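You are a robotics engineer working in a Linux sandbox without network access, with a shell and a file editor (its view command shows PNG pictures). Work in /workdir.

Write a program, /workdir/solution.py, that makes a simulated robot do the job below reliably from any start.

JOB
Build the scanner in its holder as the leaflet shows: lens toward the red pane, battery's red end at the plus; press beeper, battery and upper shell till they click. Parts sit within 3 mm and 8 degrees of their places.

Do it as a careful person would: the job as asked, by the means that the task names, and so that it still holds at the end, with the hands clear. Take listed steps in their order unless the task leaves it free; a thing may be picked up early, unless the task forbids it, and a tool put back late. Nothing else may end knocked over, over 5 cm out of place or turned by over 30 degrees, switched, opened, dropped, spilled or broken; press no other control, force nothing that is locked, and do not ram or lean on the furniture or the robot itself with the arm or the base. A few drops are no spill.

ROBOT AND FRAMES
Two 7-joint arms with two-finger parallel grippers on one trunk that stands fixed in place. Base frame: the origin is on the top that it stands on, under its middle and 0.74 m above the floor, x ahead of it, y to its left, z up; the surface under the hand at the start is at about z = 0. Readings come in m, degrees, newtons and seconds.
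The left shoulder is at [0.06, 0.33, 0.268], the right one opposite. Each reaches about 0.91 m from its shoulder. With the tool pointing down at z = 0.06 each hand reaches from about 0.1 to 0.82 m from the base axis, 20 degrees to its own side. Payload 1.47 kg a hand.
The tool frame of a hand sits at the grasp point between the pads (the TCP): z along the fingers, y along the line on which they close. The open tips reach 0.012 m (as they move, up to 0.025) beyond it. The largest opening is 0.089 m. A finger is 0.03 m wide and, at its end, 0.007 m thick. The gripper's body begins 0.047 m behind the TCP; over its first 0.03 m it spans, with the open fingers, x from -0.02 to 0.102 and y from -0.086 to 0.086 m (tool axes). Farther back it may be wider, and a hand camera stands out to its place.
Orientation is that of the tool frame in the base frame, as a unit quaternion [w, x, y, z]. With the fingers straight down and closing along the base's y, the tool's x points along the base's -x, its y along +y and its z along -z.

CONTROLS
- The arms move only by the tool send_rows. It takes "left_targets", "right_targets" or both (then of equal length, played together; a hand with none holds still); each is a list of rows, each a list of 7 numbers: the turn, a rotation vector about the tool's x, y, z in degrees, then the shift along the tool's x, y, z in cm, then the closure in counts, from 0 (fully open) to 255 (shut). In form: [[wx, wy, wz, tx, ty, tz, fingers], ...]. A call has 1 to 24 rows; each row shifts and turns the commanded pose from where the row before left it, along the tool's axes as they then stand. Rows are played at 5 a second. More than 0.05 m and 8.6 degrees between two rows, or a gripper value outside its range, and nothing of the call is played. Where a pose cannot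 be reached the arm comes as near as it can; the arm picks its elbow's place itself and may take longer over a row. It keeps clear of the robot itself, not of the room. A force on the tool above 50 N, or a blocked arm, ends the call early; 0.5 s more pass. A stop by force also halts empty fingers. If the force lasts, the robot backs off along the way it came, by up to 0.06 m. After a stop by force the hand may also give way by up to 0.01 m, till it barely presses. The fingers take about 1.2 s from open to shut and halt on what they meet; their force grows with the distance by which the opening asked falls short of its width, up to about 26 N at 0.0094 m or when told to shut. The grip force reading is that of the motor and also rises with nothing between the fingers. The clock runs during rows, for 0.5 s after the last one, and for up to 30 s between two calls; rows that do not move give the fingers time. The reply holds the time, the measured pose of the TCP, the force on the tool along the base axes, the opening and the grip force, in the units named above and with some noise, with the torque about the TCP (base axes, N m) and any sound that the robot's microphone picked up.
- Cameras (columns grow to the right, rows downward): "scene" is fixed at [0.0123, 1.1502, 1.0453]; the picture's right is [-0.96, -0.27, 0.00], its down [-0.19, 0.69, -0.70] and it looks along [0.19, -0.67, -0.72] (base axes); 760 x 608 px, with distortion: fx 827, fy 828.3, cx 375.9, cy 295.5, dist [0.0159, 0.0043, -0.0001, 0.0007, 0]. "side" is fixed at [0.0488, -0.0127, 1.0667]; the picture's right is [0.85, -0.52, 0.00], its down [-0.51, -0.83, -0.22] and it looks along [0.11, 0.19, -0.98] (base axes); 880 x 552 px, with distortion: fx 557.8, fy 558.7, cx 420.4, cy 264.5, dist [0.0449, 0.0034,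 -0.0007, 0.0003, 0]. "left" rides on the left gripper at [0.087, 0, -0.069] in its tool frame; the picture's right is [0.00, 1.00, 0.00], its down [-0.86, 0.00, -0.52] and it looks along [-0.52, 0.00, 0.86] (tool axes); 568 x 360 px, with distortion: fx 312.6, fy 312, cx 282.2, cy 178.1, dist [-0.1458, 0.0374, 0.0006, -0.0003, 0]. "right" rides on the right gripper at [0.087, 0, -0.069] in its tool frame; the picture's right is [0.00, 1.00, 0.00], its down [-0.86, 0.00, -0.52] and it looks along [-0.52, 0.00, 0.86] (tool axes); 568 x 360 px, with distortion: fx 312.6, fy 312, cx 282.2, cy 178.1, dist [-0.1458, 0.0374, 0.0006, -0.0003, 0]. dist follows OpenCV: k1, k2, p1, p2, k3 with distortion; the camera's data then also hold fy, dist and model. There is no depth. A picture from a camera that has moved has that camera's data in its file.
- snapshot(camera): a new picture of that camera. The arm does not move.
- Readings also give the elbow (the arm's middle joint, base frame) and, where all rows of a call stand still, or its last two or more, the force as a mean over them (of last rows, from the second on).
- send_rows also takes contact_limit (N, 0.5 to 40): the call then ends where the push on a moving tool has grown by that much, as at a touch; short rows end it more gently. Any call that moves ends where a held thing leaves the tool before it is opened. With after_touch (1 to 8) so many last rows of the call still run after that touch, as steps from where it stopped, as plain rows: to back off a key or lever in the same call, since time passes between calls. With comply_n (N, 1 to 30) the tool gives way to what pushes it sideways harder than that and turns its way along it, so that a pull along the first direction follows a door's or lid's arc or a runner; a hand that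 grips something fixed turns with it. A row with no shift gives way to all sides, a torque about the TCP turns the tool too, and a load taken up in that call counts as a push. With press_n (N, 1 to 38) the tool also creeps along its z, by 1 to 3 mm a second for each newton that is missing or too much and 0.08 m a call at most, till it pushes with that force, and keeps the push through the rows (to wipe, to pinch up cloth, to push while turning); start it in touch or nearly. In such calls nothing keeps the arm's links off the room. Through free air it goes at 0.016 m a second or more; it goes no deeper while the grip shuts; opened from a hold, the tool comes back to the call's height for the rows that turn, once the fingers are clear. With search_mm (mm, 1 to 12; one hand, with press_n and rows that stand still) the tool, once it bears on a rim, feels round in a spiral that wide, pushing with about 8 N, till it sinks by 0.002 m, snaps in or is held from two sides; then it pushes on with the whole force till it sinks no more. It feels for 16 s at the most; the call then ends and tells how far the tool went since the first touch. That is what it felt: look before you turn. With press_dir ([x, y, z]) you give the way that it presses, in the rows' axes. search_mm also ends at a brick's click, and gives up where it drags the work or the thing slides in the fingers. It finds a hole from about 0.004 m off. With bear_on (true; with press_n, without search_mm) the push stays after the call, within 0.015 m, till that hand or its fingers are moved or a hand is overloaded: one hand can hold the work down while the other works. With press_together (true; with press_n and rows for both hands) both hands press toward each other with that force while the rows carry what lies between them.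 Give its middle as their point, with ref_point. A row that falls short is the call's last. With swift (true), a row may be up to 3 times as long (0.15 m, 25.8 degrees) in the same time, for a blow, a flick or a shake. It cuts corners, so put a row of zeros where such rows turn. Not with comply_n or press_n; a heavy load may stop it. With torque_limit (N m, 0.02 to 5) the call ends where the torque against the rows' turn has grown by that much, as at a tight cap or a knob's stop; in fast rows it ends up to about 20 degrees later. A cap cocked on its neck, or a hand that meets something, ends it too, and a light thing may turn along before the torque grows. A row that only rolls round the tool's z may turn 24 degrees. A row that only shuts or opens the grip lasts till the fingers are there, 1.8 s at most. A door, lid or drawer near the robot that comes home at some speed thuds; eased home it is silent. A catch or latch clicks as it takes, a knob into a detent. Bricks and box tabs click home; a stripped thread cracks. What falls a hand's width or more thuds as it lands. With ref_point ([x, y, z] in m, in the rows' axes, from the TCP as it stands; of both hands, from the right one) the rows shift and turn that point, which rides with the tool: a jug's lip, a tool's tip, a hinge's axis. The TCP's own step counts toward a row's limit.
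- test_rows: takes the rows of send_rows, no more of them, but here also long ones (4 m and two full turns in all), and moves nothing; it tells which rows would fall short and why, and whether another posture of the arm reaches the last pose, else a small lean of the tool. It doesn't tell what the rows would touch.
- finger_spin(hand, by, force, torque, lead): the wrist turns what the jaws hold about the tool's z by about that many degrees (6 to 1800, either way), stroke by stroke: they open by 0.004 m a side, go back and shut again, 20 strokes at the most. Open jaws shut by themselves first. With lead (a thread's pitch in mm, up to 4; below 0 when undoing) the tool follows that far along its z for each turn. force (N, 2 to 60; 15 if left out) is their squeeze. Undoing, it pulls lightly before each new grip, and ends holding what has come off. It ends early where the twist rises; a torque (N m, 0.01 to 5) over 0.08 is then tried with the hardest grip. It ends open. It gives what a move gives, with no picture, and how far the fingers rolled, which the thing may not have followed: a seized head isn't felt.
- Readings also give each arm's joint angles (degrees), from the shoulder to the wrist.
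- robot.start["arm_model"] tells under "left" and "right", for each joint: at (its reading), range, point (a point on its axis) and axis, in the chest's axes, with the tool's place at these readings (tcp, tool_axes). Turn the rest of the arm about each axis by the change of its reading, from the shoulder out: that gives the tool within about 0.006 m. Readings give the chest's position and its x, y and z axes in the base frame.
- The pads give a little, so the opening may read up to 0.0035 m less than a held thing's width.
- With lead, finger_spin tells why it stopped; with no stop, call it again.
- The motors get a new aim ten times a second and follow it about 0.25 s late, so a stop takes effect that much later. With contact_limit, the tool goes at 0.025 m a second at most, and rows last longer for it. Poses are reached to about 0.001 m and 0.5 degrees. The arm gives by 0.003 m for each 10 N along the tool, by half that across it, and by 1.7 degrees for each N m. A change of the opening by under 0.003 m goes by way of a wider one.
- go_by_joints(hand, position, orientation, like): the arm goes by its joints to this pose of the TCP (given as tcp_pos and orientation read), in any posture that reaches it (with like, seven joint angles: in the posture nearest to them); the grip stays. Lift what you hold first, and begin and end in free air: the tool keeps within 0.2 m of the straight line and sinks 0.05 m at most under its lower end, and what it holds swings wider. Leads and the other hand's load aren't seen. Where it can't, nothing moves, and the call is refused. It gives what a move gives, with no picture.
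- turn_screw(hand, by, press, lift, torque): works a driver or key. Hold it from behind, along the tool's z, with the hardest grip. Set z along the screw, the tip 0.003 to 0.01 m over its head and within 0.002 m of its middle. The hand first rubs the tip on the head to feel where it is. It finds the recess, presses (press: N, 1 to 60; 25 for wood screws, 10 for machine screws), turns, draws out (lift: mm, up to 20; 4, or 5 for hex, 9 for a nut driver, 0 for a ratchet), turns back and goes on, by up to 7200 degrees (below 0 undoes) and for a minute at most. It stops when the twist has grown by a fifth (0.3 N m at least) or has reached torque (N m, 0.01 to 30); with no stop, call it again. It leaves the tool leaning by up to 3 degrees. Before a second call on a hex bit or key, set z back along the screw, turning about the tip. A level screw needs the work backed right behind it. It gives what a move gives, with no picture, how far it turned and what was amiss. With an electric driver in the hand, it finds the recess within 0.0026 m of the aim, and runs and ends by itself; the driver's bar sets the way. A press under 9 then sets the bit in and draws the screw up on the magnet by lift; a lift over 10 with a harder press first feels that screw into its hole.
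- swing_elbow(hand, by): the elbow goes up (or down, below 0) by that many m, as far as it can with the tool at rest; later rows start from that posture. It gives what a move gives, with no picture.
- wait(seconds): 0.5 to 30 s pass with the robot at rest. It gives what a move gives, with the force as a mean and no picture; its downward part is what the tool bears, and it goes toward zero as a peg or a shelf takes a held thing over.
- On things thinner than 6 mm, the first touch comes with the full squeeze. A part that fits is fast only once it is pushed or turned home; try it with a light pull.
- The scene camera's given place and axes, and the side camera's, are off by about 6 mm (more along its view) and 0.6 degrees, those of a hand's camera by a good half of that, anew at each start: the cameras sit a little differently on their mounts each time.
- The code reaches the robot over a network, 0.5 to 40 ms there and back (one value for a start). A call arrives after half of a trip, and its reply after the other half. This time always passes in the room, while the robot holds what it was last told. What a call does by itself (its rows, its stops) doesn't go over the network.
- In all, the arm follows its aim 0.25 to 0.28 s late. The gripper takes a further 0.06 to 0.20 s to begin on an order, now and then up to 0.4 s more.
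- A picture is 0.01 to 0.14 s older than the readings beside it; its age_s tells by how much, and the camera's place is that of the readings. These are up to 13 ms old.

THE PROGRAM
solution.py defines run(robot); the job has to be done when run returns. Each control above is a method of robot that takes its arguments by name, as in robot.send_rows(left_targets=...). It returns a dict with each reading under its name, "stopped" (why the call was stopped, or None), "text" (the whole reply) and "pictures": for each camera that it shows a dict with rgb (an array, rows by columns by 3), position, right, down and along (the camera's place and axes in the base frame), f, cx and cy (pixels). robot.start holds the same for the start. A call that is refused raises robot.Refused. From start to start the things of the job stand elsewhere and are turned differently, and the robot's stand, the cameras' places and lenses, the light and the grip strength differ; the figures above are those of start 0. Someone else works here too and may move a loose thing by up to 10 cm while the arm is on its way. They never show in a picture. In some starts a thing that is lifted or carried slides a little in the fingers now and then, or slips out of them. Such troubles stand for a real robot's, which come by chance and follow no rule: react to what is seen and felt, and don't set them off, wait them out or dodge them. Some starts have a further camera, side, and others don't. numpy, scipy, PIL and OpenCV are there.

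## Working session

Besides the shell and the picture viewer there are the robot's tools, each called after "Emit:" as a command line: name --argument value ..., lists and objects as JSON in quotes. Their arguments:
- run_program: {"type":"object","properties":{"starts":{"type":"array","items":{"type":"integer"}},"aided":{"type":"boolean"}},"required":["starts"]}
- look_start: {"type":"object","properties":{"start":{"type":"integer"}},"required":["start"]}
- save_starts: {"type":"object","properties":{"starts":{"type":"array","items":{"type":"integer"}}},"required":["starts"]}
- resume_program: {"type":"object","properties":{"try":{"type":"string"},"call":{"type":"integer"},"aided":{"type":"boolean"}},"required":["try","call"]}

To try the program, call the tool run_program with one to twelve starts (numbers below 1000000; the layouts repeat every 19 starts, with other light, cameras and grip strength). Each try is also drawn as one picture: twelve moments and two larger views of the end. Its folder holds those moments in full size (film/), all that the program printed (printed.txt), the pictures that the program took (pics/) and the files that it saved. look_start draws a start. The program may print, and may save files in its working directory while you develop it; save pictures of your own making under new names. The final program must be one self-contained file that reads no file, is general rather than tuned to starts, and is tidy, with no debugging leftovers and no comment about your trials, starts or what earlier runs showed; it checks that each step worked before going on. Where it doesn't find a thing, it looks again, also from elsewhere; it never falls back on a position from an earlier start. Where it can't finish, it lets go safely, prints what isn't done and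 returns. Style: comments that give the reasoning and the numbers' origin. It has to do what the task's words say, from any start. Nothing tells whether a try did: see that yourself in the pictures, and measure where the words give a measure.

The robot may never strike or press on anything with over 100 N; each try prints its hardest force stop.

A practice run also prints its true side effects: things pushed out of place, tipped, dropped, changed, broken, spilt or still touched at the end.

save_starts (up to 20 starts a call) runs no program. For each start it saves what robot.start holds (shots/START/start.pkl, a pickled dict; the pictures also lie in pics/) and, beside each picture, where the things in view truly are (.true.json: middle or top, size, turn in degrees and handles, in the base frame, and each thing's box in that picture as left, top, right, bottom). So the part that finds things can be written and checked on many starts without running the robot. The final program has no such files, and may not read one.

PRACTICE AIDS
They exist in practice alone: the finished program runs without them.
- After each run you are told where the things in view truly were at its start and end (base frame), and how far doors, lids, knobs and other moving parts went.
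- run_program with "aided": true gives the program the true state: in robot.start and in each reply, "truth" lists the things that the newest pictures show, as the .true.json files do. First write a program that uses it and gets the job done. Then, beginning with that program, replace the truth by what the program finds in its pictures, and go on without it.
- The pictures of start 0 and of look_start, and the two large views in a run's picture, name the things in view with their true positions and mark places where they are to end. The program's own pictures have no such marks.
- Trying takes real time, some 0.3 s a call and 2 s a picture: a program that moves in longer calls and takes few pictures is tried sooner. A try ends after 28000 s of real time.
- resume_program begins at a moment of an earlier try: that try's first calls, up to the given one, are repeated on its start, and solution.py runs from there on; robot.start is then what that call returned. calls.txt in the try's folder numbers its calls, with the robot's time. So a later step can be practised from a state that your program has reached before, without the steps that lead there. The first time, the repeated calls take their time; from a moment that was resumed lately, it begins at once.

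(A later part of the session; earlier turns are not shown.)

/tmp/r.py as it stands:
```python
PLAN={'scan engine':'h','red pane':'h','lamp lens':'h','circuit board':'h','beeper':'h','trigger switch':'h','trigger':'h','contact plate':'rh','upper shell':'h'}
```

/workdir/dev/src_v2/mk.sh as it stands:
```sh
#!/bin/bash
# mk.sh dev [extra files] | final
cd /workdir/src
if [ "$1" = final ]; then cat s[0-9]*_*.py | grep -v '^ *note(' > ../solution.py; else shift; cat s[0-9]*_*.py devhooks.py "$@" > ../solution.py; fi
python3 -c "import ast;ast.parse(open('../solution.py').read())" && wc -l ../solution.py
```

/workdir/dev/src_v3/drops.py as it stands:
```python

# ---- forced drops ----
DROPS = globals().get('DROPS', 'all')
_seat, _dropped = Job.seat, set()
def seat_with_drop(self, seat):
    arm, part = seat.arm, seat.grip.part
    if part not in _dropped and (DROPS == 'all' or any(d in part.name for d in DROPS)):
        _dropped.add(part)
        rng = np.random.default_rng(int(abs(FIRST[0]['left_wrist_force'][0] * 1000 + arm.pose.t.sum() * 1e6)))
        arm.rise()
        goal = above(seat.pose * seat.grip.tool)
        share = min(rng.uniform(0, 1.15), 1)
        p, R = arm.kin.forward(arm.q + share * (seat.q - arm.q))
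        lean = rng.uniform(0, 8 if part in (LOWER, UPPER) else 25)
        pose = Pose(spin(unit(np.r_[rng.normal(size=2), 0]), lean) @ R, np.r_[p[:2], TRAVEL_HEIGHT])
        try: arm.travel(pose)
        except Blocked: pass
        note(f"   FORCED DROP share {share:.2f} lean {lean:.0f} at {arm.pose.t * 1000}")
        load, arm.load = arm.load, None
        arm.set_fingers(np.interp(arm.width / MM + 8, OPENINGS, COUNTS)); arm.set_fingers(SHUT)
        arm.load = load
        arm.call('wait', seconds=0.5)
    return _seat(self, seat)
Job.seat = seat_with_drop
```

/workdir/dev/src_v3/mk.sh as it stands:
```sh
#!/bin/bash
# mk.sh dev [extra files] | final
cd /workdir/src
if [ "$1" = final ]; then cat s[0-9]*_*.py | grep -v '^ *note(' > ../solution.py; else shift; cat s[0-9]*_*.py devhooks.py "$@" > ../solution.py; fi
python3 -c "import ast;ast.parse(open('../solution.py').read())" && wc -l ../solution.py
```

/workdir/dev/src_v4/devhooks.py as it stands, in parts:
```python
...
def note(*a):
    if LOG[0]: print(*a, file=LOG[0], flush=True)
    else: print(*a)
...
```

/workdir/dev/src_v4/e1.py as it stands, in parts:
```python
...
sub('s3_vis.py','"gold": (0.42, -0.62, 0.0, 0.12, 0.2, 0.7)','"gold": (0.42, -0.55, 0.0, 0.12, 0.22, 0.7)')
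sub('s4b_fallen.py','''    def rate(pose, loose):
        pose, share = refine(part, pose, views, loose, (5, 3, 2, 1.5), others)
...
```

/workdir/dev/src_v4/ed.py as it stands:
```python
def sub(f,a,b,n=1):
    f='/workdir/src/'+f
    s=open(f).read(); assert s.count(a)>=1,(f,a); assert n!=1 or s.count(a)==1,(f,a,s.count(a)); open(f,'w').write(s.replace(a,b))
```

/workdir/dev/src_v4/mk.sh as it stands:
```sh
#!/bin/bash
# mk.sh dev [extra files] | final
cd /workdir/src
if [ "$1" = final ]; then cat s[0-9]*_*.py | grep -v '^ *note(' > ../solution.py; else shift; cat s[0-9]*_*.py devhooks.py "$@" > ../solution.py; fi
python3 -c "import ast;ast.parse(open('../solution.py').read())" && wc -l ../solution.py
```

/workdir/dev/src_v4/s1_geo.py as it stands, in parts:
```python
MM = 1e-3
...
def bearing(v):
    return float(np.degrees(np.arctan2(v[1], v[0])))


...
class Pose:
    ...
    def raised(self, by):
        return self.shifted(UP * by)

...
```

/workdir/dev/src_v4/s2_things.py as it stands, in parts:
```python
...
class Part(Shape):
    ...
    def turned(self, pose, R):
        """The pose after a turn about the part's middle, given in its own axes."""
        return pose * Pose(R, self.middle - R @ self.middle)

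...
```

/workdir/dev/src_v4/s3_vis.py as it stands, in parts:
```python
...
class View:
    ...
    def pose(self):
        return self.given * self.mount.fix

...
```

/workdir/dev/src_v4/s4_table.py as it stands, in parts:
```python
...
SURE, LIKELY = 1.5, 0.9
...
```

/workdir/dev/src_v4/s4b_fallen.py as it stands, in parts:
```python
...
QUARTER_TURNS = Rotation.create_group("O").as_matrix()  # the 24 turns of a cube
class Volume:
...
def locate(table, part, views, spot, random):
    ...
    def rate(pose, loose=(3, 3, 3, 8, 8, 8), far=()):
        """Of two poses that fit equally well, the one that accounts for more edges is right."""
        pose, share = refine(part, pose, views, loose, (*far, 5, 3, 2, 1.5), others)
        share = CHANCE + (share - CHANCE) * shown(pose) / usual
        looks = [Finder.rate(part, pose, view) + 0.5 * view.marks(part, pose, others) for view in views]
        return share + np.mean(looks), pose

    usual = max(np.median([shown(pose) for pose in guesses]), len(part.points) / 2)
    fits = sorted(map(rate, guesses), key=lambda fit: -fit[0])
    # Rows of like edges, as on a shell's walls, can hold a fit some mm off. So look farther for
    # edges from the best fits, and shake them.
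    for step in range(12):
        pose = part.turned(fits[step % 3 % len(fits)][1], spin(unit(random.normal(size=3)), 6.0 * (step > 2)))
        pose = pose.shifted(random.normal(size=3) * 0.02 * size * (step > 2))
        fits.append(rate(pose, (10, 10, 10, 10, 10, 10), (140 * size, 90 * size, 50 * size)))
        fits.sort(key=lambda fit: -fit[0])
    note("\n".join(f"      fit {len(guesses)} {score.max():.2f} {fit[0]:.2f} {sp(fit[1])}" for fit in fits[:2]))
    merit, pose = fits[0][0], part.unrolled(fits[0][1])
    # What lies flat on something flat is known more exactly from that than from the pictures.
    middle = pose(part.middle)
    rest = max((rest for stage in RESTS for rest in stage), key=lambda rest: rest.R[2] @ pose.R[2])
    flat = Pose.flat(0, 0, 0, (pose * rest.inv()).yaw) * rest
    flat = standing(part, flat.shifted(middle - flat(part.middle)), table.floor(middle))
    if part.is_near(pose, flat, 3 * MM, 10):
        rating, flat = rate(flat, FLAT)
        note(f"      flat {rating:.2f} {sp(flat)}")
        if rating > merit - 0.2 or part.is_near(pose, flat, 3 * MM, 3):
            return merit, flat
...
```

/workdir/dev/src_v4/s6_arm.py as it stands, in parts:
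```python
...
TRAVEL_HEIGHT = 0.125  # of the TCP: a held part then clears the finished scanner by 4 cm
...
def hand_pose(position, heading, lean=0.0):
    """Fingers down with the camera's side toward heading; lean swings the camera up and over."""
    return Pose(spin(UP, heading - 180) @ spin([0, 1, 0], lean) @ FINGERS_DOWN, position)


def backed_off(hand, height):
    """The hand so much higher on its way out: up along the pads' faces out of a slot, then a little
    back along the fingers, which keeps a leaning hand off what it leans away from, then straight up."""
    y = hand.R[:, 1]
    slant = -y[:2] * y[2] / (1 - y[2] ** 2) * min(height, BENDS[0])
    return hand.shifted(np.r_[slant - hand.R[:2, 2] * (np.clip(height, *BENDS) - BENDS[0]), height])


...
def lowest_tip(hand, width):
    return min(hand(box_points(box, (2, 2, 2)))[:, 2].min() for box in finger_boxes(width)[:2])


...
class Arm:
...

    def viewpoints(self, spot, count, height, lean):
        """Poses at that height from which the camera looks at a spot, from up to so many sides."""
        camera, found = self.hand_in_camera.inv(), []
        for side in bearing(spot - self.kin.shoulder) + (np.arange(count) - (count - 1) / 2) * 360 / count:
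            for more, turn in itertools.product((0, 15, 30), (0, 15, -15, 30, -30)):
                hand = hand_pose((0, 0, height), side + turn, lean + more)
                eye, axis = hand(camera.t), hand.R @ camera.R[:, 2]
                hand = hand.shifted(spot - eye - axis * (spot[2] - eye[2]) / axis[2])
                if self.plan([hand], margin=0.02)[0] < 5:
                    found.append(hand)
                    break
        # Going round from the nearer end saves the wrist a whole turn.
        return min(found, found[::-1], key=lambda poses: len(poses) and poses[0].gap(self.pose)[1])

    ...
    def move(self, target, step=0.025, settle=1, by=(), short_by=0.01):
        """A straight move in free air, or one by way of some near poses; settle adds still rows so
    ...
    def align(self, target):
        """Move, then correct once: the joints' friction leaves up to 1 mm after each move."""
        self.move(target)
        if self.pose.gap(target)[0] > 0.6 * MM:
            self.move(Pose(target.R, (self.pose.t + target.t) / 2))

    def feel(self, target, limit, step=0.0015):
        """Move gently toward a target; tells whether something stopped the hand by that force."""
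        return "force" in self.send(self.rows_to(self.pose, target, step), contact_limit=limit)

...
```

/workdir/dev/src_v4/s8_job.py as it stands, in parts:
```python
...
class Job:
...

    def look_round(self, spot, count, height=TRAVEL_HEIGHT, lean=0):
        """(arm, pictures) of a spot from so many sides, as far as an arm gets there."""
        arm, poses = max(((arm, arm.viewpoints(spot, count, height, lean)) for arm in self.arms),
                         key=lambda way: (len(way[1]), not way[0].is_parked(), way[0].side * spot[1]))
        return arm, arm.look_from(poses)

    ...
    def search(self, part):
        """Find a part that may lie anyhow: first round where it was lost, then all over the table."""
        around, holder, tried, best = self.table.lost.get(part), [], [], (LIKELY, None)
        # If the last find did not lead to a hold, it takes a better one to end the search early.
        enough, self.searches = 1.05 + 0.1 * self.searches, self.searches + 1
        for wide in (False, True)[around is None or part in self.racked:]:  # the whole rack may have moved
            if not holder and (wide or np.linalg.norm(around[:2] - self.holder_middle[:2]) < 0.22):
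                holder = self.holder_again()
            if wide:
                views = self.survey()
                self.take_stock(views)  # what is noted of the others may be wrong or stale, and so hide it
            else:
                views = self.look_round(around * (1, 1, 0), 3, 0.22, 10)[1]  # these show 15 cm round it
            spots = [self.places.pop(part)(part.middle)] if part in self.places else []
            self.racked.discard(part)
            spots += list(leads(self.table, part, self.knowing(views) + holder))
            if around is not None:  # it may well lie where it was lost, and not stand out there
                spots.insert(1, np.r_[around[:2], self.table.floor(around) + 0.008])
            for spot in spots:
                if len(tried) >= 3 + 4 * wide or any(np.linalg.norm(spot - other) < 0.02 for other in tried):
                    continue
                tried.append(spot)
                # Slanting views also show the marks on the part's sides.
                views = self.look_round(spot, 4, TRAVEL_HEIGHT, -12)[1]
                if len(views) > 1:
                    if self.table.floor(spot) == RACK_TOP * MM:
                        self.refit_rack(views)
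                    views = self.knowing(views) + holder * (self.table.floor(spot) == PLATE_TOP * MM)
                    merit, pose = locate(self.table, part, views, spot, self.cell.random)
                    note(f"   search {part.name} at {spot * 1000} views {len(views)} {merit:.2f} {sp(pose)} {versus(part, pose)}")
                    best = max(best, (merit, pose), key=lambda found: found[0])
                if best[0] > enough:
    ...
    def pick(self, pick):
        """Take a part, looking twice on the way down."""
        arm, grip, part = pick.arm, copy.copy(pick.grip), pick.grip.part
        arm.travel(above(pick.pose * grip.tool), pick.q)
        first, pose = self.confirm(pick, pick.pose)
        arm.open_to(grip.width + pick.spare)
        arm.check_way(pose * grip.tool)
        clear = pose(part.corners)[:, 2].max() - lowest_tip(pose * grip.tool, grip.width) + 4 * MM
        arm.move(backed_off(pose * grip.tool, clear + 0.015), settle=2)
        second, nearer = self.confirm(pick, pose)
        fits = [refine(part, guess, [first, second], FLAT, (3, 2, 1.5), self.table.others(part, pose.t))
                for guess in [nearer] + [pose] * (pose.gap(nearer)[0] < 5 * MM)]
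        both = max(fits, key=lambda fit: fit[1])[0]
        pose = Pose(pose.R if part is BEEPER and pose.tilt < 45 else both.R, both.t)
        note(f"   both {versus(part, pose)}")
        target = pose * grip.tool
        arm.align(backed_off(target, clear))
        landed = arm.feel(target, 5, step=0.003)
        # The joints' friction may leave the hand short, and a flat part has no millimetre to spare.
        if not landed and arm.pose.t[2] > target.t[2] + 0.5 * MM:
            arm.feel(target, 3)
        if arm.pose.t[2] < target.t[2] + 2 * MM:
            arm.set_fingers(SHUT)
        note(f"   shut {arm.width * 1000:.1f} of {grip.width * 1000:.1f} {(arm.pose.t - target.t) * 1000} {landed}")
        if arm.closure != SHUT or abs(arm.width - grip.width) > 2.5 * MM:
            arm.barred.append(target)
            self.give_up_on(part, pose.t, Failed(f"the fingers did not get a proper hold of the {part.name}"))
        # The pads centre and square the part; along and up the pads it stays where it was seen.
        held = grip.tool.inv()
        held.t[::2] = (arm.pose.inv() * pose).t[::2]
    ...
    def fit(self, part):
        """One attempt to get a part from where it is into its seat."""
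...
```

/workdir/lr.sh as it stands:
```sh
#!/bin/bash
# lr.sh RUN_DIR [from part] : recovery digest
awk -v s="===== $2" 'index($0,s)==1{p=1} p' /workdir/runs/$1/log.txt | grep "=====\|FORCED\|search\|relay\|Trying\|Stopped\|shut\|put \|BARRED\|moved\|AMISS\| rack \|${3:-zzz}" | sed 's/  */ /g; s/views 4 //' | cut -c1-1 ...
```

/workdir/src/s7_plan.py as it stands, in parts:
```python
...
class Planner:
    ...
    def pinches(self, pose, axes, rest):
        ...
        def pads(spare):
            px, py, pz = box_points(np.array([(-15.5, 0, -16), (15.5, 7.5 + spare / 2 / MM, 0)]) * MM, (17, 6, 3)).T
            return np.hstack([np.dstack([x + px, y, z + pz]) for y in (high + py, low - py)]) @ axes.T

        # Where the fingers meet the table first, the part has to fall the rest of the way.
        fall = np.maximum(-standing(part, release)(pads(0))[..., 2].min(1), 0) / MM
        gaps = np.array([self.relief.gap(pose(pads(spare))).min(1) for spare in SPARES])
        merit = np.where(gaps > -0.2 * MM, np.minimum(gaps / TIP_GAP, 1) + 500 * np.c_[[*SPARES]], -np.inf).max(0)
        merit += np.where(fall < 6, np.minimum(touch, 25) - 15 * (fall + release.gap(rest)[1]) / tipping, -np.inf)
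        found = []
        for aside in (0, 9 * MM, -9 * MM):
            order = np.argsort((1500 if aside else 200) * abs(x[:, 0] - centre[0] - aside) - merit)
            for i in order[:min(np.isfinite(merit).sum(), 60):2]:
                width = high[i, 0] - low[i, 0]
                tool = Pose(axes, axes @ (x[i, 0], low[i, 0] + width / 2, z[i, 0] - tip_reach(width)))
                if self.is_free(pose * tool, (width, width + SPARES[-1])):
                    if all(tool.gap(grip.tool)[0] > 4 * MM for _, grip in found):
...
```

```bash
cd /workdir/src; cat > /tmp/e.py <<'E'
from ed import sub
sub('s4b_fallen.py','''        fits.sort(key=lambda fit: -fit[0])
    note(''','''        fits.sort(key=lambda fit: -fit[0])
    fits += [rate(part.turned(fits[0][1], turn)) for turn in QUARTER_TURNS
             if np.allclose(abs(turn) @ part.size, part.size, rtol=0.15)]
    fits.sort(key=lambda fit: -fit[0])
    note(''')
sub('s4b_fallen.py','''    # edges from the best fits, and shake them.
''','''    # edges from the best fits, and shake them. Last, swap the very best one's faces once more.
''')
sub('s8_job.py','''        around, holder, tried, best = self.table.lost.get(part), [], [], (LIKELY, None)
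        # If the last find did not lead to a hold, it takes a better one to end the search early.
        enough, self.searches = 1.05 + 0.1 * self.searches, self.searches + 1
''','''        around, holder, tried = self.table.lost.get(part), [], []
        # Each search that did not lead to a hold makes the next look from other sides, need a better find
        # to end early, and settle for a fainter one in the end: bare metal on the steel holder gets 0.7.
        turn, enough = (0, 30, -30)[self.searches % 3], 1.05 + 0.1 * self.searches
        best = max(LIKELY - 0.1 * self.searches, 0.6), None
        self.searches += 1
''')
sub('s8_job.py','''self.look_round(around * (1, 1, 0), 3, 0.22, 10)[1]''','''self.look_round(around * (1, 1, 0), 3, 0.22, 10, turn)[1]''')
sub('s8_job.py','''self.look_round(spot, 4, TRAVEL_HEIGHT, -12)[1]''','''self.look_round(spot, 4, TRAVEL_HEIGHT, -12, turn)[1]''')
sub('s8_job.py','''    def look_round(self, spot, count, height=TRAVEL_HEIGHT, lean=0):''','''    def look_round(self, spot, count, height=TRAVEL_HEIGHT, lean=0, turn=0):''')
sub('s8_job.py','''arm.viewpoints(spot, count, height, lean))''','''arm.viewpoints(spot, count, height, lean, turn))''')
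sub('s6_arm.py','''    def viewpoints(self, spot, count, height, lean):''','''    def viewpoints(self, spot, count, height, lean, turn):''')
sub('s6_arm.py','''        for side in bearing(spot - self.kin.shoulder) + (np.arange(count) - (count - 1) / 2) * 360 / count:
            for more, turn in itertools.product((0, 15, 30), (0, 15, -15, 30, -30)):
                hand = hand_pose((0, 0, height), side + turn, lean + more)''','''        for side in bearing(spot - self.kin.shoulder) + turn + (np.arange(count) - (count - 1) / 2) * 360 / count:
            for more, aside in itertools.product((0, 15, 30), (0, 15, -15, 30, -30)):
                hand = hand_pose((0, 0, height), side + aside, lean + more)''')
E
python3 - < /tmp/e.py && grep -n "viewpoints" *.py && time python3 t33.py "name=='scan engine' or name=='beeper'" 2>&1 | tail -40
```

```text
s6_arm.py:179:    def viewpoints(self, spot, count, height, lean, turn):
s8_job.py:117:        arm, poses = max(((arm, arm.viewpoints(spot, count, height, lean, turn)) for arm in self.arms),
4 03441 beeper 59 2.01>1.99 e0.7 t0 y0 3s 
5 03441 beeper 68 1.91>1.89 e0.2 t0 y0 3s 
6 03442  engine 35 1.18>1.19 e1.0 t0 y0 10s 
7 03442  engine 53 1.52>1.52 e0.8 t0 y1 22s 
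8 03443 beeper 66 1.40>1.46 e0.9 t0 y0 4s 
21 03541 beeper 283 1.49>1.50 e1.4 t0 y0 11s 
23 03542  engine 34 1.49>1.49 e1.4 t0 y1 22s 
25 03545 beeper 58 1.74>1.70 e0.2 t0 y0 2s 
26 03547 beeper 62 1.98>1.89 e0.5 t0 y0 8s 
36 03851  engine 121 0.83>1.38 e1.1 t0 y1 8s 
37 03851  engine 149 1.51>1.51 e0.8 t0 y1 8s 
38 03851  engine 162 1.44>1.46 e0.5 t0 y1 8s 
44 03852  engine 51 1.18>1.18 e0.3 t0 y0 18s 
50 03852 beeper 173 1.50>1.47 e1.4 t0 y0 8s 
51 03852 beeper 187 1.56>1.55 e1.3 t0 y0 5s 
52 03852 beeper 201 1.60>1.40 e1.8 t0 y0 7s 
81 04461  engine 32 0.89>0.78 e0.8 t0 y0 35s 
82 04461  engine 64 0.74>0.75 e0.8 t0 y0 36s 
83 04461  engine 100 0.89>0.77 e0.8 t0 y0 39s 
84 04462  engine 32 1.45>1.44 e0.6 t0 y1 8s 
85 04462  engine 41 1.42>1.41 e0.9 t0 y0 7s 
89 04462 beeper 133 1.21>1.08 e1.0 t0 y0 25s 
90 04462 beeper 150 0.58>0.55 e17.9 t22 y0 22s BAD
91 04462 beeper 170 0.98>0.91 e0.8 t0 y0 19s 
92 04462 beeper 192 0.62>0.56 e15.9 t85 y0 20s BAD
93 04462 beeper 230 0.96>0.57 e16.4 t82 y0 16s BAD
real	6m43.974s
user	6m43.330s
sys	0m0.967s
```

```bash
cd /workdir/src; echo "PLAN={'trigger switch':'h','trigger':'h','contact plate':'rh','upper shell':'h'}" > /tmp/r.py; ./mk.sh dev /tmp/r.py drops.py
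```

```text
2295 ../solution.py
```

Emit:
run_program --starts '[63,64]' --aided true

```text
start 63: the program ran to its end; ended at 1243 s after 768 calls; force stops 0; side effects: none; picture: runs/045_start63/film.png
truly, at the start (base frame, m): lower scanner shell middle [0.362, 0.441, 0.011], turned 68.0 degrees; red scanner pane middle [0.253, 0.071, 0.02], turned -93.0 degrees; green lamp lens middle [0.298, 0.069, 0.02], turned -93.0 degrees; charging contact plate middle [0.343, 0.067, 0.02], turned -93.0 degrees; scan engine middle [0.113, 0.032, 0.011], turned 154.0 degrees; green circuit board middle [0.491, 0.029, 0.009], turned 53.0 degrees; white trigger switch middle [0.213, -0.164, 0.011], turned 76.0 degrees; orange trigger middle [0.37, -0.076, 0.011], turned -34.0 degrees; black beeper middle [0.316, -0.069, 0.008], turned -102.0 degrees; blue battery middle [0.295, 0.015, 0.017], turned -93.0 degrees; upper scanner shell middle [0.097, 0.592, 0.009], turned -95.0 degrees; small parts rack middle [0.297, 0.044, 0.008], turned -93.0 degrees; leaflet middle [0.61, 0.295, 0.133], turned -92.0 degrees
truly, at the end (base frame, m): lower scanner shell middle [0.306, 0.25, 0.023], turned -90.0 degrees; red scanner pane middle [0.372, 0.292, 0.029], turned -15.0 degrees; green lamp lens middle [0.374, 0.231, 0.029], turned -105.0 degrees; charging contact plate middle [0.223, 0.23, 0.029], turned -90.0 degrees; scan engine middle [0.367, 0.274, 0.028], turned -105.0 degrees; green circuit board middle [0.355, 0.233, 0.03], turned -105.0 degrees; white trigger switch middle [0.319, 0.229, 0.028], turned -90.0 degrees; orange trigger middle [0.319, 0.249, 0.028], turned -90.0 degrees; black beeper middle [0.351, 0.225, 0.03], turned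 -105.0 degrees; blue battery middle [0.269, 0.23, 0.029], turned -90.0 degrees; upper scanner shell middle [0.306, 0.25, 0.038], turned -90.0 degrees; leaflet middle [0.61, 0.295, 0.133], turned -92.0 degrees
Trying again: the trigger switch slipped out of the fingers.
Trying again: the trigger slipped out of the fingers.
Trying again: the contact plate slipped out of the fingers.
Trying again: the contact plate slipped out of the fingers.
Trying again: the upper shell slipped out of the fingers.
The scanner is built.
END clock cpu 262

start 64: the program ran to its end; ended at 1155 s after 667 calls; force stops 0; side effects: none; picture: runs/045_start64/film.png
truly, at the start (base frame, m): lower scanner shell middle [0.37, 0.196, 0.011], turned 36.0 degrees; red scanner pane middle [0.258, -0.164, 0.02], turned -75.0 degrees; green lamp lens middle [0.301, -0.152, 0.02], turned -75.0 degrees; charging contact plate middle [0.345, -0.14, 0.02], turned -75.0 degrees; scan engine middle [0.274, -0.281, 0.011], turned 49.0 degrees; green circuit board middle [0.059, -0.144, 0.009], turned -162.0 degrees; white trigger switch middle [0.446, -0.105, 0.011], turned -159.0 degrees; orange trigger middle [0.169, 0.08, 0.011], turned 126.0 degrees; black beeper middle [0.164, -0.309, 0.008], turned -80.0 degrees; blue battery middle [0.315, -0.204, 0.017], turned -75.0 degrees; upper scanner shell middle [0.364, 0.485, 0.009], turned -1.0 degrees; leaflet middle [0.588, -0.028, 0.133], turned -88.0 degrees; small parts rack middle [0.308, -0.176, 0.008], turned -75.0 degrees
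truly, at the end (base frame, m): lower scanner shell middle [0.305, 0.05, 0.023], turned -90.0 degrees; red scanner pane middle [0.371, 0.092, 0.029], turned 165.0 degrees; green lamp lens middle [0.373, 0.031, 0.029], turned -104.0 degrees; charging contact plate middle [0.231, -0.097, 0.002], turned -177.0 degrees; scan engine middle [0.366, 0.073, 0.028], turned -105.0 degrees; green circuit board middle [0.355, 0.032, 0.03], turned -105.0 degrees; white trigger switch middle [0.318, 0.03, 0.028], turned 90.0 degrees; orange trigger middle [0.317, 0.05, 0.028], turned -89.0 degrees; black beeper middle [0.351, 0.024, 0.03], turned 104.0 degrees; blue battery middle [0.268, 0.03, 0.03], turned -89.0 degrees; upper scanner shell middle [0.364, 0.485, 0.009], turned -1.0 degrees; small parts rack middle [0.308, -0.177, 0.008], turned -75.0 degrees
Trying again: the left arm was stopped on its way.
Trying again: the trigger switch slipped out of the fingers.
Trying again: the trigger slipped out of the fingers.
Trying again: the contact plate slipped out of the fingers.
Trying again: the fingers did not get a proper hold of the contact plate.
Trying again: the contact plate slipped out of the fingers.
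Trying again: the fingers did not get a proper hold of the contact plate.
Stopped: the fingers did not get a proper hold of the contact plate.
Not fitted: contact plate, upper shell.
END clock cpu 292
```

```bash
cd /workdir; ./lr.sh 045_start64 "contact plate" "confirm\|both\|track" | cut -c1-230 | head -90; grep -n -B6 "left arm was stopped" runs/045_start64/log.txt | cut -c1-260
```

```text
===== contact plate call 443 clock 734.0 cpu 130
 rack 0.78 <err [ 0.87 -0.47 -0. ] yaw 0.9 tilt 0>
 track 0.23/0.87 [ 345.8 -140.7 8. ] yaw -74.0 tilt 0.0 | 0.23/0.88 [ 345.79 -140.7 8. ] yaw -74.0 tilt 0.0
 confirm 0.87 0.53 <err [ 0.8 -0.7 -0.45] yaw 1.0 tilt 0>
 track 0.31/0.76 [ 346.34 -140.65 8. ] yaw -73.2 tilt 0.0 | 0.30/0.76 [ 346.34 -140.64 8. ] yaw -73.2 tilt 0.0
 confirm 0.76 0.60 <err [ 1.34 -0.65 -0.45] yaw 1.8 tilt 0>
 both <err [ 1.04 -0.68 -0.45] yaw 1.2 tilt 0>
 shut 23.9 of 24.0 [-0.8 0.1 0.24] False
 FORCED DROP r share 0.00 lean 0 at [ 277. -163.5 124.4]
Trying again: the contact plate slipped out of the fingers.
 search contact plate at [321. 35. 21.] views 7 0.33 [288.05 14.74 19.3 ] yaw 179.3 tilt 84.5 <err [ 7.53 195.97 10.41] yaw -6.7 tilt 90>
 rack 0.76 <err [ 0.35 -0.1 -0. ] yaw 0.9 tilt 0>
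 search contact plate at [ 277.24 -163.11 16. ] 1.49 [ 291.93 -171.04 10. ] yaw -173.7 tilt 90.0 <err [ 1.21 -0.52 -0. ] yaw 0.3 tilt 90>
 relay right 0.2 w 23.8 [ 294.43 -193.5 37.41] yaw 96.3 tilt 145.0 -> 0.6 [200. -90. 0.] yaw 90.0 tilt 0.0
 track 0.27/0.83 [ 291.74 -171.35 10. ] yaw -172.6 tilt 90.0 | 0.27/0.83 [ 291.74 -171.35 10. ] yaw -172.6 tilt 90.0
 confirm 0.83 0.60 <err [ 1.22 -0.81 -0. ] yaw 1.4 tilt 90>
 track 0.24/0.79 [ 291.86 -172.71 10. ] yaw -173.7 tilt 90.0 | 0.24/0.79 [ 291.86 -172.72 10. ] yaw -173.7 tilt 90.0
 confirm 0.79 0.50 <err [ 1.13 -2.19 -0. ] yaw 0.3 tilt 90>
 both <err [ 1.09 -1.07 -0. ] yaw 1.1 tilt 90>
 shut 33.4 of 23.8 [0.15 0.84 2.29] True
Trying again: the fingers did not get a proper hold of the contact plate.
 search contact plate at [321. 35. 21.] views 7 0.42 [310.22 10.34 25.21] yaw 162.1 tilt 89.4 <err [ 6.67 192.14 15.33] yaw -23.9 tilt 90>
 rack 0.73 <err [ 0.68 0.82 -0. ] yaw 0.9 tilt 0>
 search contact plate at [ 291.67 -171.61 16. ] 1.49 [ 292.02 -171.37 10. ] yaw -173.0 tilt 90.0 <err [ 1.42 -0.83 -0. ] yaw 1.0 tilt 90>
 relay right 1.1 w 23.8 [ 295.38 -198.82 36.05] yaw -83.0 tilt 125.0 -> 0.3 [200. -90. 0.] yaw 120.0 tilt 0.0
 track 0.27/0.88 [ 291.88 -171.02 10. ] yaw -172.9 tilt 90.0 | 0.27/0.88 [ 291.88 -171.02 10. ] yaw -172.9 tilt 90.0
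 confirm 0.88 0.60 <err [ 1.3 -0.48 -0. ] yaw 1.1 tilt 90>
 track 0.32/0.82 [ 291.63 -171.02 10. ] yaw -172.9 tilt 90.0 | 0.32/0.82 [ 291.63 -171.02 10. ] yaw -172.9 tilt 90.0
 confirm 0.82 0.60 <err [ 1.07 -0.48 -0. ] yaw 1.1 tilt 90>
 both <err [ 1.19 -0.49 -0. ] yaw 1.1 tilt 90>
 shut 24.3 of 23.8 [ 0.02 -0.03 0.15] False
 put [ 0.14 -0.12 1.51] true [ 2.01 -0.16 2.41] tilt 1
 moved
 track 0.65/0.85 [200.83 -90.06 -0. ] yaw 120.5 tilt 0.0 | 0.65/0.85 [200.82 -90.05 -0. ] yaw 120.5 tilt 0.0
 confirm 0.85 0.55 <err [ 0.83 -0.06 -0.45] yaw 0.5 tilt 0>
 track 0.67/0.74 [201.46 -90.03 -0. ] yaw 121.3 tilt 0.0 | 0.67/0.74 [201.47 -90.02 -0. ] yaw 121.3 tilt 0.0
 confirm 0.74 0.60 <err [ 1.46 -0.03 -0.45] yaw 1.3 tilt 0>
 both <err [ 0.96 -0.18 -0.45] yaw 0.4 tilt 0>
 shut 24.1 of 24.0 [-0.31 0.66 -0.16] False
 FORCED DROP h share 0.99 lean 3 at [219.6 5.5 125.1]
Trying again: the contact plate slipped out of the fingers.
 search contact plate at [226.5 -91. 3.5] 1.68 [ 232.23 -102.43 2. ] yaw 2.9 tilt 90.0 <err [ 0.64 0.1 -0. ] yaw 0.9 tilt 90>
 relay left 0.0 w 23.8 [231.46 -87.45 27.07] yaw -93.6 tilt 180.0 -> 0.0 [200. -90. 2.] yaw -120.0 tilt 90.0
 track 0.68/0.80 [ 231.65 -103.07 2. ] yaw 2.4 tilt 90.0 | 0.69/0.80 [ 231.65 -103.07 2. ] yaw 2.4 tilt 90.0
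 confirm 0.80 0.60 <err [ 0.16 -0.53 -0. ] yaw 0.4 tilt 90>
 track 0.79/0.81 [ 231.35 -102.48 2. ] yaw 3.0 tilt 90.0 | 0.79/0.80 [ 231.35 -102.48 2. ] yaw 3.0 tilt 90.0
 confirm 0.81 0.60 <err [-0.26 0.05 -0. ] yaw 1.0 tilt 90>
 both <err [-0.11 -0.08 -0. ] yaw 0.7 tilt 90>
 shut 0.1 of 23.8 [0.47 0.03 1.23] False
Trying again: the fingers did not get a proper hold of the contact plate.
 search contact plate at [226.5 -87.5 3.5] 1.70 [ 231.82 -103.16 2. ] yaw -176.9 tilt 90.0 <err [ 1.2 0.37 -0. ] yaw 0.1 tilt 90>
 relay left 0.0 w 23.0 [231.2 -91.68 27.09] yaw -176.6 tilt 180.0 -> 0.0 [200. -90. 2.] yaw 60.0 tilt 90.0
 track 0.68/0.81 [ 230.91 -103.62 2. ] yaw -177.4 tilt 90.0 | 0.68/0.81 [ 230.91 -103.62 2. ] yaw -177.4 tilt 90.0
 confirm 0.81 0.60 <err [ 0.39 -0.08 -0. ] yaw -0.4 tilt 90>
 track 0.31/0.80 [ 231.56 -103.47 2. ] yaw -176.9 tilt 90.0 | 0.32/0.80 [ 231.57 -103.46 2. ] yaw -176.8 tilt 90.0
 confirm 0.80 0.60 <err [ 0.93 0.07 -0. ] yaw 0.1 tilt 90>
 both <err [ 0.78 -0.02 -0. ] yaw -0.1 tilt 90>
 shut 0.1 of 23.0 [ 0.21 -0.13 1.21] False
Stopped: the fingers did not get a proper hold of the contact plate.
118-      pic 46 call 168
119-   shell 0.75 [0.05 0.69 0.  ] yaw 0.0 tilt 0.0
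120-   inspect lamp lens 0.71 [0.26 0.51 0.27] yaw -0.3 tilt 0.9 <err [-0.4   0.03 -0.7 ] yaw 1.0 tilt 0>
121-===== circuit board call 168 clock 254.5 cpu 29
122-   direct left 1.2 0.3 spare 0.016
123-      REFUSED [  25.4   -1.    25.2  137.3   -6.1   33.3 -150.8] [  36.47   13.77   54.53  124.9   -15.12   48.   -150.  ] it found no way there; nothing moved
124:Trying again: the left arm was stopped on its way.
```

```bash
cd /workdir; for p in "trigger switch" "trigger" "contact plate" "upper shell"; do ./lr.sh 045_start63 "$p" | cut -c1-200; done | awk '!s[$0]++' | head -60; cat lr.sh
```

```text
===== trigger switch call 229 clock 329.2 cpu 35
 shut 8.9 of 9.0 [-0. 1.08 -0.65] False
 FORCED DROP h share 0.96 lean 4 at [318. 223.6 124.8]
Trying again: the trigger switch slipped out of the fingers.
 search trigger switch at [321. 217.5 35. ] views 7 1.57 [319.49 222.44 33.21] yaw -77.8 tilt 89.9 <err [-0.14 -0.79 -0.77] yaw 30.2 tilt 90>
 relay right 0.2 w 14.0 [326.1 195.44 57.54] yaw -75.4 tilt 125.0 -> 0.2 [380. 390. 0.] yaw 120.0 tilt 0.0
 shut 13.9 of 14.0 [-0.09 -0.05 -1.14] False
 REFUSED [ 64.5 18.4 -13.9 124.2 96.3 43.6 -130. ] [ 53.84 59.03 4.6 52.66 33.05 56.7 100. ] it found no way there; nothing moved
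 put [ 1.26 1.53 -0.28] true [ 0.35 0.01 -0.45] tilt 1
 moved
 shut 9.2 of 9.0 [ 0.32 -0.56 -0.25] False
===== trigger call 325 clock 501.5 cpu 76
 shut 22.1 of 21.6 [-0.58 0.01 0.02] False
 FORCED DROP h share 0.97 lean 0 at [316. 238.8 124.8]
Trying again: the trigger slipped out of the fingers.
 search trigger at [342. 245.5 42. ] views 7 1.36 [337.24 247.25 26.78] yaw -132.0 tilt 26.3 <err [-0.51 -0.17 -0.37] yaw -1.0 tilt 27>
 relay right 0.0 w 17.1 [340.32 248.81 63.97] yaw 139.1 tilt 175.3 -> 0.0 [320. 390. 0.] yaw 0.0 tilt 0.0
 shut 17.2 of 17.1 [0.56 0.44 0.43] False
 REFUSED [ 62. 45.1 2.9 67.5 -0.8 72. -75.3] [ 68.35 44.49 -0.85 78.27 18.01 34.38 145. ] it found no way there; nothing moved
 put [ 0.45 0.5 -0.36] true [-0.76 0.31 -0.61] tilt 1
 shut 22.1 of 21.6 [-0.27 -0.66 -0.38] False
===== battery call 420 clock 665.9 cpu 114
 rack 0.62 <err [-0.82 -0.32 -0. ] yaw 0.5 tilt 0>
 shut 18.0 of 18.0 [ 0.8 0.65 -0.13] False
===== contact plate call 456 clock 718.9 cpu 118
 rack 0.76 <err [-1.62 0.25 -0. ] yaw 0.6 tilt 0>
 shut 23.9 of 24.0 [0.69 1.05 0.14] False
 FORCED DROP r share 0.00 lean 11 at [322.1 39.8 125.6]
Trying again: the contact plate slipped out of the fingers.
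 search contact plate at [359.5 263. 28. ] views 7 0.19 [336.53 292.8 38.76] yaw 55.3 tilt 162.3 <err [ 65.19 248.53 17.76] yaw -35.7 tilt 90>
 rack 0.70 <err [-0.98 -0.01 -0. ] yaw 0.7 tilt 0>
 search contact plate at [326.21 41.46 16. ] 0.40 [306.51 46.16 46.96] yaw -44.3 tilt 162.1 <err [29.67 2.03 25.97] yaw 44.7 tilt 90>
 rack 0.72 <err [-1.08 0.27 -0. ] yaw 0.8 tilt 0>
 search contact plate at [272. 46. 10.5] 1.51 [261.7 40.95 10. ] yaw -88.2 tilt 90.0 <err [-0.76 -0.69 -0. ] yaw 0.8 tilt 90>
 relay right 0.0 w 23.0 [273.24 39.82 36.29] yaw -88.2 tilt 165.0 -> 0.0 [200. 120. 2.] yaw 180.0 tilt 90.0
 shut 23.0 of 23.0 [ 0.28 0.43 -0.09] False
 put [0.58 1.3 0.16] true [ 0.12 -0.28 0.46] tilt 90
 relay left 0.4 w 23.8 [200.07 95.67 29.51] yaw 90.0 tilt 145.0 -> 0.7 [200. 120. 0.] yaw 90.0 tilt 0.0
 shut 23.6 of 23.8 [-1.06 0.07 -0.11] False
 put [-0.71 0.4 0.41] true [-1.78 -0.45 0.41] tilt 2
 shut 24.0 of 24.0 [0.09 0.5 0.34] False
 FORCED DROP h share 0.92 lean 6 at [196.1 121. 126.9]
 search contact plate at [359.5 263. 28. ] views 7 0.25 [346.88 296.35 16.69] yaw 55.0 tilt 90.7 <err [143.36 163.35 4.56] yaw -37.0 tilt 0>
 search contact plate at [196.3 121.15 8. ] 1.57 [199.23 121.13 -0. ] yaw -87.6 tilt 0.0 <err [-0.77 -0.87 -0.45] yaw 0.4 tilt 0>
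 shut 23.9 of 24.0 [ 0.47 0.17 -0.76] False
===== upper shell call 622 clock 1059.0 cpu 231
 shut 36.0 of 36.0 [-0.35 0.64 0.14] False
 FORCED DROP h share 0.86 lean 8 at [316.1 282.3 125. ]
Trying again: the upper shell slipped out of the fingers.
 search upper shell at [392.94 336.11 14.06] 1.41 [328.16 310.54 18.18] yaw -94.2 tilt 25.6 <err [-1.08 -0.6 -0.19] yaw 0.8 tilt 25>
 relay left 0.0 w 36.0 [314.37 306.03 52.92] yaw -5.1 tilt 154.8 -> 0.0 [290. 480. 0.] yaw -60.0 tilt 0.0
 shut 36.1 of 36.0 [-0.46 0.45 -0.12] False
 put [ 0.14 -1.11 -0.6 ] true [ 0.71 -0.31 -1.19] tilt 0
 shut 35.7 of 36.0 [-0.08 -0.52 -1.06] False
#!/bin/bash
# lr.sh RUN_DIR [from part] : recovery digest
awk -v s="===== $2" 'index($0,s)==1{p=1} p' /workdir/runs/$1/log.txt | grep "=====\|FORCED\|search\|relay\|Trying\|Stopped\|shut\|put \|BARRED\|moved\|AMISS\| rack \|${3:-zzz}" | sed 's/  */ /g; s/views 4 //' | cut -c1-150
```

```bash
cd /workdir/src; cat > /tmp/e.py <<'E'
from ed import sub
sub('s7_plan.py','''        merit += np.where(fall < 6,''','''        merit += 0.8 * np.minimum((z[:, 0] - points[:, 2].min()) / MM, 6) - 5  # a shallow pinch slips off
        merit += np.where(fall < 6,''')
sub('s8_job.py','''        clear = pose(part.corners)[:, 2].max() - lowest_tip(pose * grip.tool, grip.width) + 4 * MM
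        arm.move(backed_off(pose * grip.tool, clear + 0.015), settle=2)
''','''        depth = pose(part.corners)[:, 2].max() - lowest_tip(pose * grip.tool, grip.width)
        arm.move(backed_off(pose * grip.tool, depth + 0.019), settle=2)
''')
sub('s8_job.py','''        arm.align(backed_off(target, clear))
        landed = arm.feel(target, 5, step=0.003)
        # The joints' friction may leave the hand short, and a flat part has no millimetre to spare.
        if not landed and arm.pose.t[2] > target.t[2] + 0.5 * MM:
            arm.feel(target, 3)
''','''        arm.align(backed_off(target, depth + 4 * MM))
        landed = arm.feel(target, 5, step=0.003)
        # The joints' friction may leave the hand short, and a flat part has no millimetre to spare.
        if not landed and depth < 5 * MM:
            arm.feel(target.raised(-2.5 * MM), 2)
        elif not landed and arm.pose.t[2] > target.t[2] + 0.5 * MM:
            arm.feel(target, 3)
''')
E
python3 - < /tmp/e.py && grep -n "clear\b" s8_job.py; python3 /workdir/cn.py 045_start64 "contact plate"; cat /workdir/cn.py; time python3 t32.py 0 18
```

```text
414:    def way_to_clear(self, part):
430:            relay = self.way_to_clear(part)
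433:                arm.barred.clear()
511:        """Take the empty hands well clear of the work."""
RESUME='/workdir/runs/045_start64/state443.pk'  # call ['469', '734.0', 's', 'snapshot']
import sys,re
# cn.py RUN PART : state file and calls.txt number at which that part's step began
d='/workdir/runs/'+sys.argv[1]
for l in open(d+'/log.txt'):
    if l.startswith('=====') and sys.argv[2] in l:
        m=re.search(r'call (\d+) clock (\S+)',l);t=float(m[2])
        c=[x.split() for x in open(d+'/calls.txt') if x[0].isdigit()]
        n=[x for x in c if float(x[1])<=t+0.051][-1]
        print(f"RESUME='{d}/state{m[1]}.pk'  # call {n}")
Counter({'scan engine': 2, 'red pane': 2, 'lamp lens': 2, 'circuit board': 2, 'beeper': 2, 'trigger switch': 2, 'trigger': 2, 'battery': 2, 'contact plate': 2}) Counter()
real	1m26.713s
user	1m19.776s
sys	0m6.870s
```

```bash
cd /workdir/src; cat > /tmp/r.py <<'E'
RESUME='/workdir/runs/045_start64/state443.pk'
PLAN={'contact plate':'rhp','upper shell':'h'}
E
./mk.sh dev /tmp/r.py drops.py
```

```text
2299 ../solution.py
```

Emit:
resume_program --try "045_start64" --call 469 --aided true

```text
start 64: the program crashed; ended at 1604 s after 281 calls; force stops 0; side effects: none; picture: runs/046_start64/film.png
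truly, at the start (base frame, m): lower scanner shell middle [0.37, 0.196, 0.011], turned 36.0 degrees; red scanner pane middle [0.258, -0.164, 0.02], turned -75.0 degrees; green lamp lens middle [0.301, -0.152, 0.02], turned -75.0 degrees; charging contact plate middle [0.345, -0.14, 0.02], turned -75.0 degrees; scan engine middle [0.274, -0.281, 0.011], turned 49.0 degrees; green circuit board middle [0.059, -0.144, 0.009], turned -162.0 degrees; white trigger switch middle [0.446, -0.105, 0.011], turned -159.0 degrees; orange trigger middle [0.169, 0.08, 0.011], turned 126.0 degrees; black beeper middle [0.164, -0.309, 0.008], turned -80.0 degrees; blue battery middle [0.315, -0.204, 0.017], turned -75.0 degrees; upper scanner shell middle [0.364, 0.485, 0.009], turned -1.0 degrees; leaflet middle [0.588, -0.028, 0.133], turned -88.0 degrees; small parts rack middle [0.308, -0.176, 0.008], turned -75.0 degrees
truly, at the end (base frame, m): lower scanner shell middle [0.327, 0.027, 0.032], turned -58.0 degrees; red scanner pane middle [0.36, 0.097, 0.037], turned -163.0 degrees; green lamp lens middle [0.394, 0.047, 0.04], turned -73.0 degrees; charging contact plate middle [0.338, -0.32, 0.012], turned -66.0 degrees; scan engine middle [0.363, 0.079, 0.042], turned -73.0 degrees; green circuit board middle [0.377, 0.038, 0.041], turned -73.0 degrees; white trigger switch middle [0.312, -0.006, 0.017], turned -179.0 degrees; orange trigger middle [0.303, -0.009, 0.035], turned -38.0 degrees; black beeper middle [0.378, 0.029, 0.042], turned 136.0 degrees; blue battery middle [0.267, 0.031, 0.021], turned -90.0 degrees; upper scanner shell middle [0.364, 0.485, 0.009], turned -1.0 degrees; small parts rack middle [0.308, -0.176, 0.008], turned -75.0 degrees; leaflet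 middle [0.588, -0.028, 0.133], turned -88.0 degrees
Trying again: the contact plate slipped out of the fingers.
Trying again: the contact plate was not found.
Trying again: the contact plate was not found.
Traceback (most recent call last):
  File "solution.py", line 2153, in persist
    return step(*arguments)
  File "solution.py", line 2121, in fit
    self.search(part)
    ~~~~~~~~~~~^^^^^^
  File "solution.py", line 1842, in search
    raise Failed(f"the {part.name} was not found")
<run_path>.Failed: the contact plate was not found

The above exception was the direct cause of the following exception:

Traceback (most recent call last):
  File "solution.py", line 2266, in run
    if job.missing and PARTS.index(job.missing[0]) < (STOP or 11): job.build_in(job.missing[0])
                                                                   ~~~~~~~~~~~~^^^^^^^^^^^^^^^^
  File "solution.py", line 2247, in build_in
    return _build_in(self, part)
  File "solution.py", line 2169, in build_in
    self.persist(self.fit, part)
    ~~~~~~~~~~~~^^^^^^^^^^^^^^^^
  File "solution.py", line 2160, in persist
    raise Failed(str(trouble)) from trouble
<run_path>.Failed: the contact plate was not found
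```

```bash
cd /workdir; grep -v "^      pic\|fit \|flat \|peaks" runs/046_start64/log.txt | sed 's/  */ /g' | cut -c1-220 | head -70; head -12 runs/046_start64/calls.txt; sed -n 462,500p runs/046_start64/calls.txt | cut -c1-150
```

```text
===== contact plate call 444 clock 753.1 cpu 1
 direct right 0.1 0.2 spare 0.016
 rack 0.79 <err [ 0.9 -0.48 -0. ] yaw 0.9 tilt 0>
 track 0.23/0.88 [ 345.8 -140.67 8. ] yaw -74.1 tilt 0.0 | 0.23/0.88 [ 345.8 -140.66 8. ] yaw -74.1 tilt 0.0
 confirm 0.88 0.53 <err [ 0.8 -0.67 -0.45] yaw 0.9 tilt 0>
 track 0.30/0.73 [ 345.87 -140.61 8. ] yaw -73.1 tilt 0.0 | 0.30/0.73 [ 345.87 -140.59 8. ] yaw -73.1 tilt 0.0
 confirm 0.73 0.60 <err [ 0.87 -0.61 -0.45] yaw 1.9 tilt 0>
 both <err [ 0.82 -0.64 -0.45] yaw 1.3 tilt 0>
 shut 24.0 of 24.0 [0.42 0.66 0.34] False
 baseline [-0.18 0. 0.97] yaw 0.0 tilt 0.0
 FORCED DROP r share 0.00 lean 0 at [ 295.2 -204.9 125.5]
Trying again: the contact plate slipped out of the fingers.
 search contact plate at [338.5 38.5 21. ] views 4 0.32 [331.2 35.25 40.8 ] yaw 143.4 tilt 161.3 <err [ -5.34 351.85 17.86] yaw 29.4 tilt 0>
 rack 0.75 <err [ 0.19 -0.41 -0. ] yaw 0.8 tilt 0>
 search contact plate at [ 296.24 -204.21 16. ] views 4 0.42 [ 300.52 -208.95 22.53] yaw 86.2 tilt 118.7 <err [-29.9 117.78 4.99] yaw -27.8 tilt 0>
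 search contact plate at [377. 56. 24.5] views 4 0.46 [404.39 47.77 32.13] yaw -81.6 tilt 164.2 <err [ 69.53 368.02 9.02] yaw -15.6 tilt 0>
 stock rack 1.58 [ 307.98 -176.59 -0. ] yaw 105.8 tilt 0.0 <err [-0.02 -0.59 -0. ] yaw -179.2 tilt 0>
 stock upper shell 1.63 [366.03 482.96 -0. ] yaw -1.1 tilt 0.0 <err [ 1.83 -1.98 -0.45] yaw -0.1 tilt 0>
 search contact plate at [230. 38.5 21. ] views 7 0.22 [227.39 23.87 29.76] yaw 108.3 tilt 95.8 <err [-110.96 355.35 16.59] yaw -5.7 tilt 0>
 search contact plate at [230. 17.5 21. ] views 7 0.27 [215.67 19.47 25.72] yaw 10.7 tilt 82.7 <err [-111.32 336.33 15.18] yaw 76.7 tilt 0>
 search contact plate at [310.5 24.5 28. ] views 7 0.20 [310.96 35.72 46.9 ] yaw 23.3 tilt 133.1 <err [-30.73 348.14 27. ] yaw 89.3 tilt 0>
 search contact plate at [272. 17.5 21. ] views 7 0.21 [281.65 -3.48 27.58] yaw 45.2 tilt 85.6 <err [-67.83 315.69 16.46] yaw -68.8 tilt 0>
Trying again: the contact plate was not found.
 search contact plate at [373.5 56. 31.5] views 4 0.35 [365.14 76.68 59.75] yaw -89.6 tilt 141.0 <err [ 20.5 393.72 38.78] yaw -23.6 tilt 0>
 rack 0.71 <err [ 0.35 -0.3 -0. ] yaw 0.9 tilt 0>
 search contact plate at [ 296.24 -204.21 16. ] views 4 0.38 [ 295.38 -206.34 14.72] yaw 58.7 tilt 89.3 <err [-31.5 116.79 2.87] yaw -55.3 tilt 0>
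 search contact plate at [352.5 -7. 28. ] views 4 0.36 [348.84 -7.52 23.9 ] yaw -173.5 tilt 90.0 <err [ 22.32 313.79 11.9 ] yaw 72.5 tilt 0>
 stock rack 1.56 [ 308.45 -176.63 -0. ] yaw 106.0 tilt 0.0 <err [ 0.45 -0.63 -0. ] yaw -179.0 tilt 0>
 stock upper shell 1.69 [365. 483.67 -0. ] yaw -1.3 tilt 0.0 <err [ 0.8 -1.28 -0.45] yaw -0.3 tilt 0>
 search contact plate at [230. 38.5 21. ] views 7 0.32 [233.55 33.69 35.21] yaw -154.3 tilt 117.1 <err [-108.3 344.15 17.95] yaw -88.3 tilt 0>
 search contact plate at [342. 45.5 21. ] views 7 0.16 [331.3 71.08 51.75] yaw -40.5 tilt 150.1 <err [ -8.79 385.71 29.74] yaw 25.5 tilt 0>
 search contact plate at [230. 17.5 21. ] views 7 0.30 [232.97 36.86 29.24] yaw -92.1 tilt 93.4 <err [-108.44 345.84 16.56] yaw -26.1 tilt 0>
 search contact plate at [307. 24.5 28. ] views 7 0.22 [308.94 37.61 38.86] yaw -116.6 tilt 83.8 <err [-25.94 346.56 28.11] yaw -50.6 tilt 0>
Trying again: the contact plate was not found.
 search contact plate at [342. 42. 21.] views 4 0.39 [334.45 48.62 50.77] yaw -79.8 tilt 125.3 <err [ -8.51 360.6 32.1 ] yaw -13.8 tilt 0>
 rack 0.69 <err [ 0.57 -0.22 -0. ] yaw 0.9 tilt 0>
 search contact plate at [ 296.24 -204.21 16. ] views 4 0.54 [ 301.61 -204.74 16.82] yaw 31.8 tilt 55.0 <err [-27.48 112.07 11.45] yaw -82.2 tilt 0>
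 search contact plate at [268.5 7. 24.5] views 4 0.39 [256.82 3.76 31.55] yaw -154.6 tilt 114.7 <err [-70.77 325.12 14.72] yaw -88.6 tilt 0>
 stock rack 1.56 [ 309.35 -176.74 -0. ] yaw 105.9 tilt 0.0 <err [ 1.35 -0.74 -0. ] yaw -179.1 tilt 0>
 stock upper shell 1.63 [364.98 482.45 -0. ] yaw -1.2 tilt 0.0 <err [ 0.78 -2.49 -0.45] yaw -0.2 tilt 0>
 search contact plate at [230. 17.5 21. ] views 7 0.20 [225.98 18.12 32.37] yaw -3.8 tilt 122.7 <err [-115.82 347.07 14.13] yaw 62.2 tilt 0>
 search contact plate at [307. 24.5 24.5] views 7 0.15 [308.31 27.12 53.41] yaw 107.4 tilt 145.9 <err [-25.82 352.31 31.84] yaw -6.6 tilt 0>
 search contact plate at [230. 38.5 21. ] views 7 0.21 [237.89 56.82 25.35] yaw -89.0 tilt 79.5 <err [-101.95 365.61 15.45] yaw -23.0 tilt 0>
 search contact plate at [265. 42. 21.] views 7 0.20 [246.09 46.59 11.45] yaw 169.1 tilt 85.3 <err [-80.4 366.51 0.4 ] yaw 55.1 tilt 0>
1 1.2 s send_rows
2 2.6 s send_rows
3 4.8 s go_by_joints
4 7.1 s go_by_joints
5 9.5 s go_by_joints
6 11.5 s go_by_joints
7 12.9 s go_by_joints
8 12.9 s snapshot
9 15.0 s go_by_joints
10 16.9 s go_by_joints
11 16.9 s snapshot
12 18.7 s go_by_joints
462 741.6 s send_rows
463 743.5 s go_by_joints
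464 745.7 s send_rows
465 745.7 s snapshot
466 748.8 s go_by_joints
467 748.9 s snapshot
468 752.0 s go_by_joints
469 752.0 s snapshot
470 753.1 s wait
471 757.8 s go_by_joints
472 757.9 s snapshot
473 760.0 s send_rows
474 760.0 s test_rows
475 761.4 s send_rows
476 761.4 s snapshot
477 762.8 s send_rows
478 764.3 s send_rows
479 765.9 s send_rows
480 765.9 s snapshot
481 767.5 s send_rows
482 768.6 s go_by_joints
483 769.9 s send_rows
484 771.5 s send_rows
485 772.5 s wait
486 773.9 s send_rows
487 776.8 s go_by_joints
488 778.9 s send_rows
489 779.0 s snapshot
490 782.1 s go_by_joints
491 782.1 s snapshot
492 785.2 s go_by_joints
493 785.3 s snapshot
494 793.0 s go_by_joints
495 793.0 s snapshot
496 795.5 s go_by_joints
497 795.5 s snapshot
498 798.4 s go_by_joints
499 798.5 s snapshot
500 800.8 s go_by_joints
```

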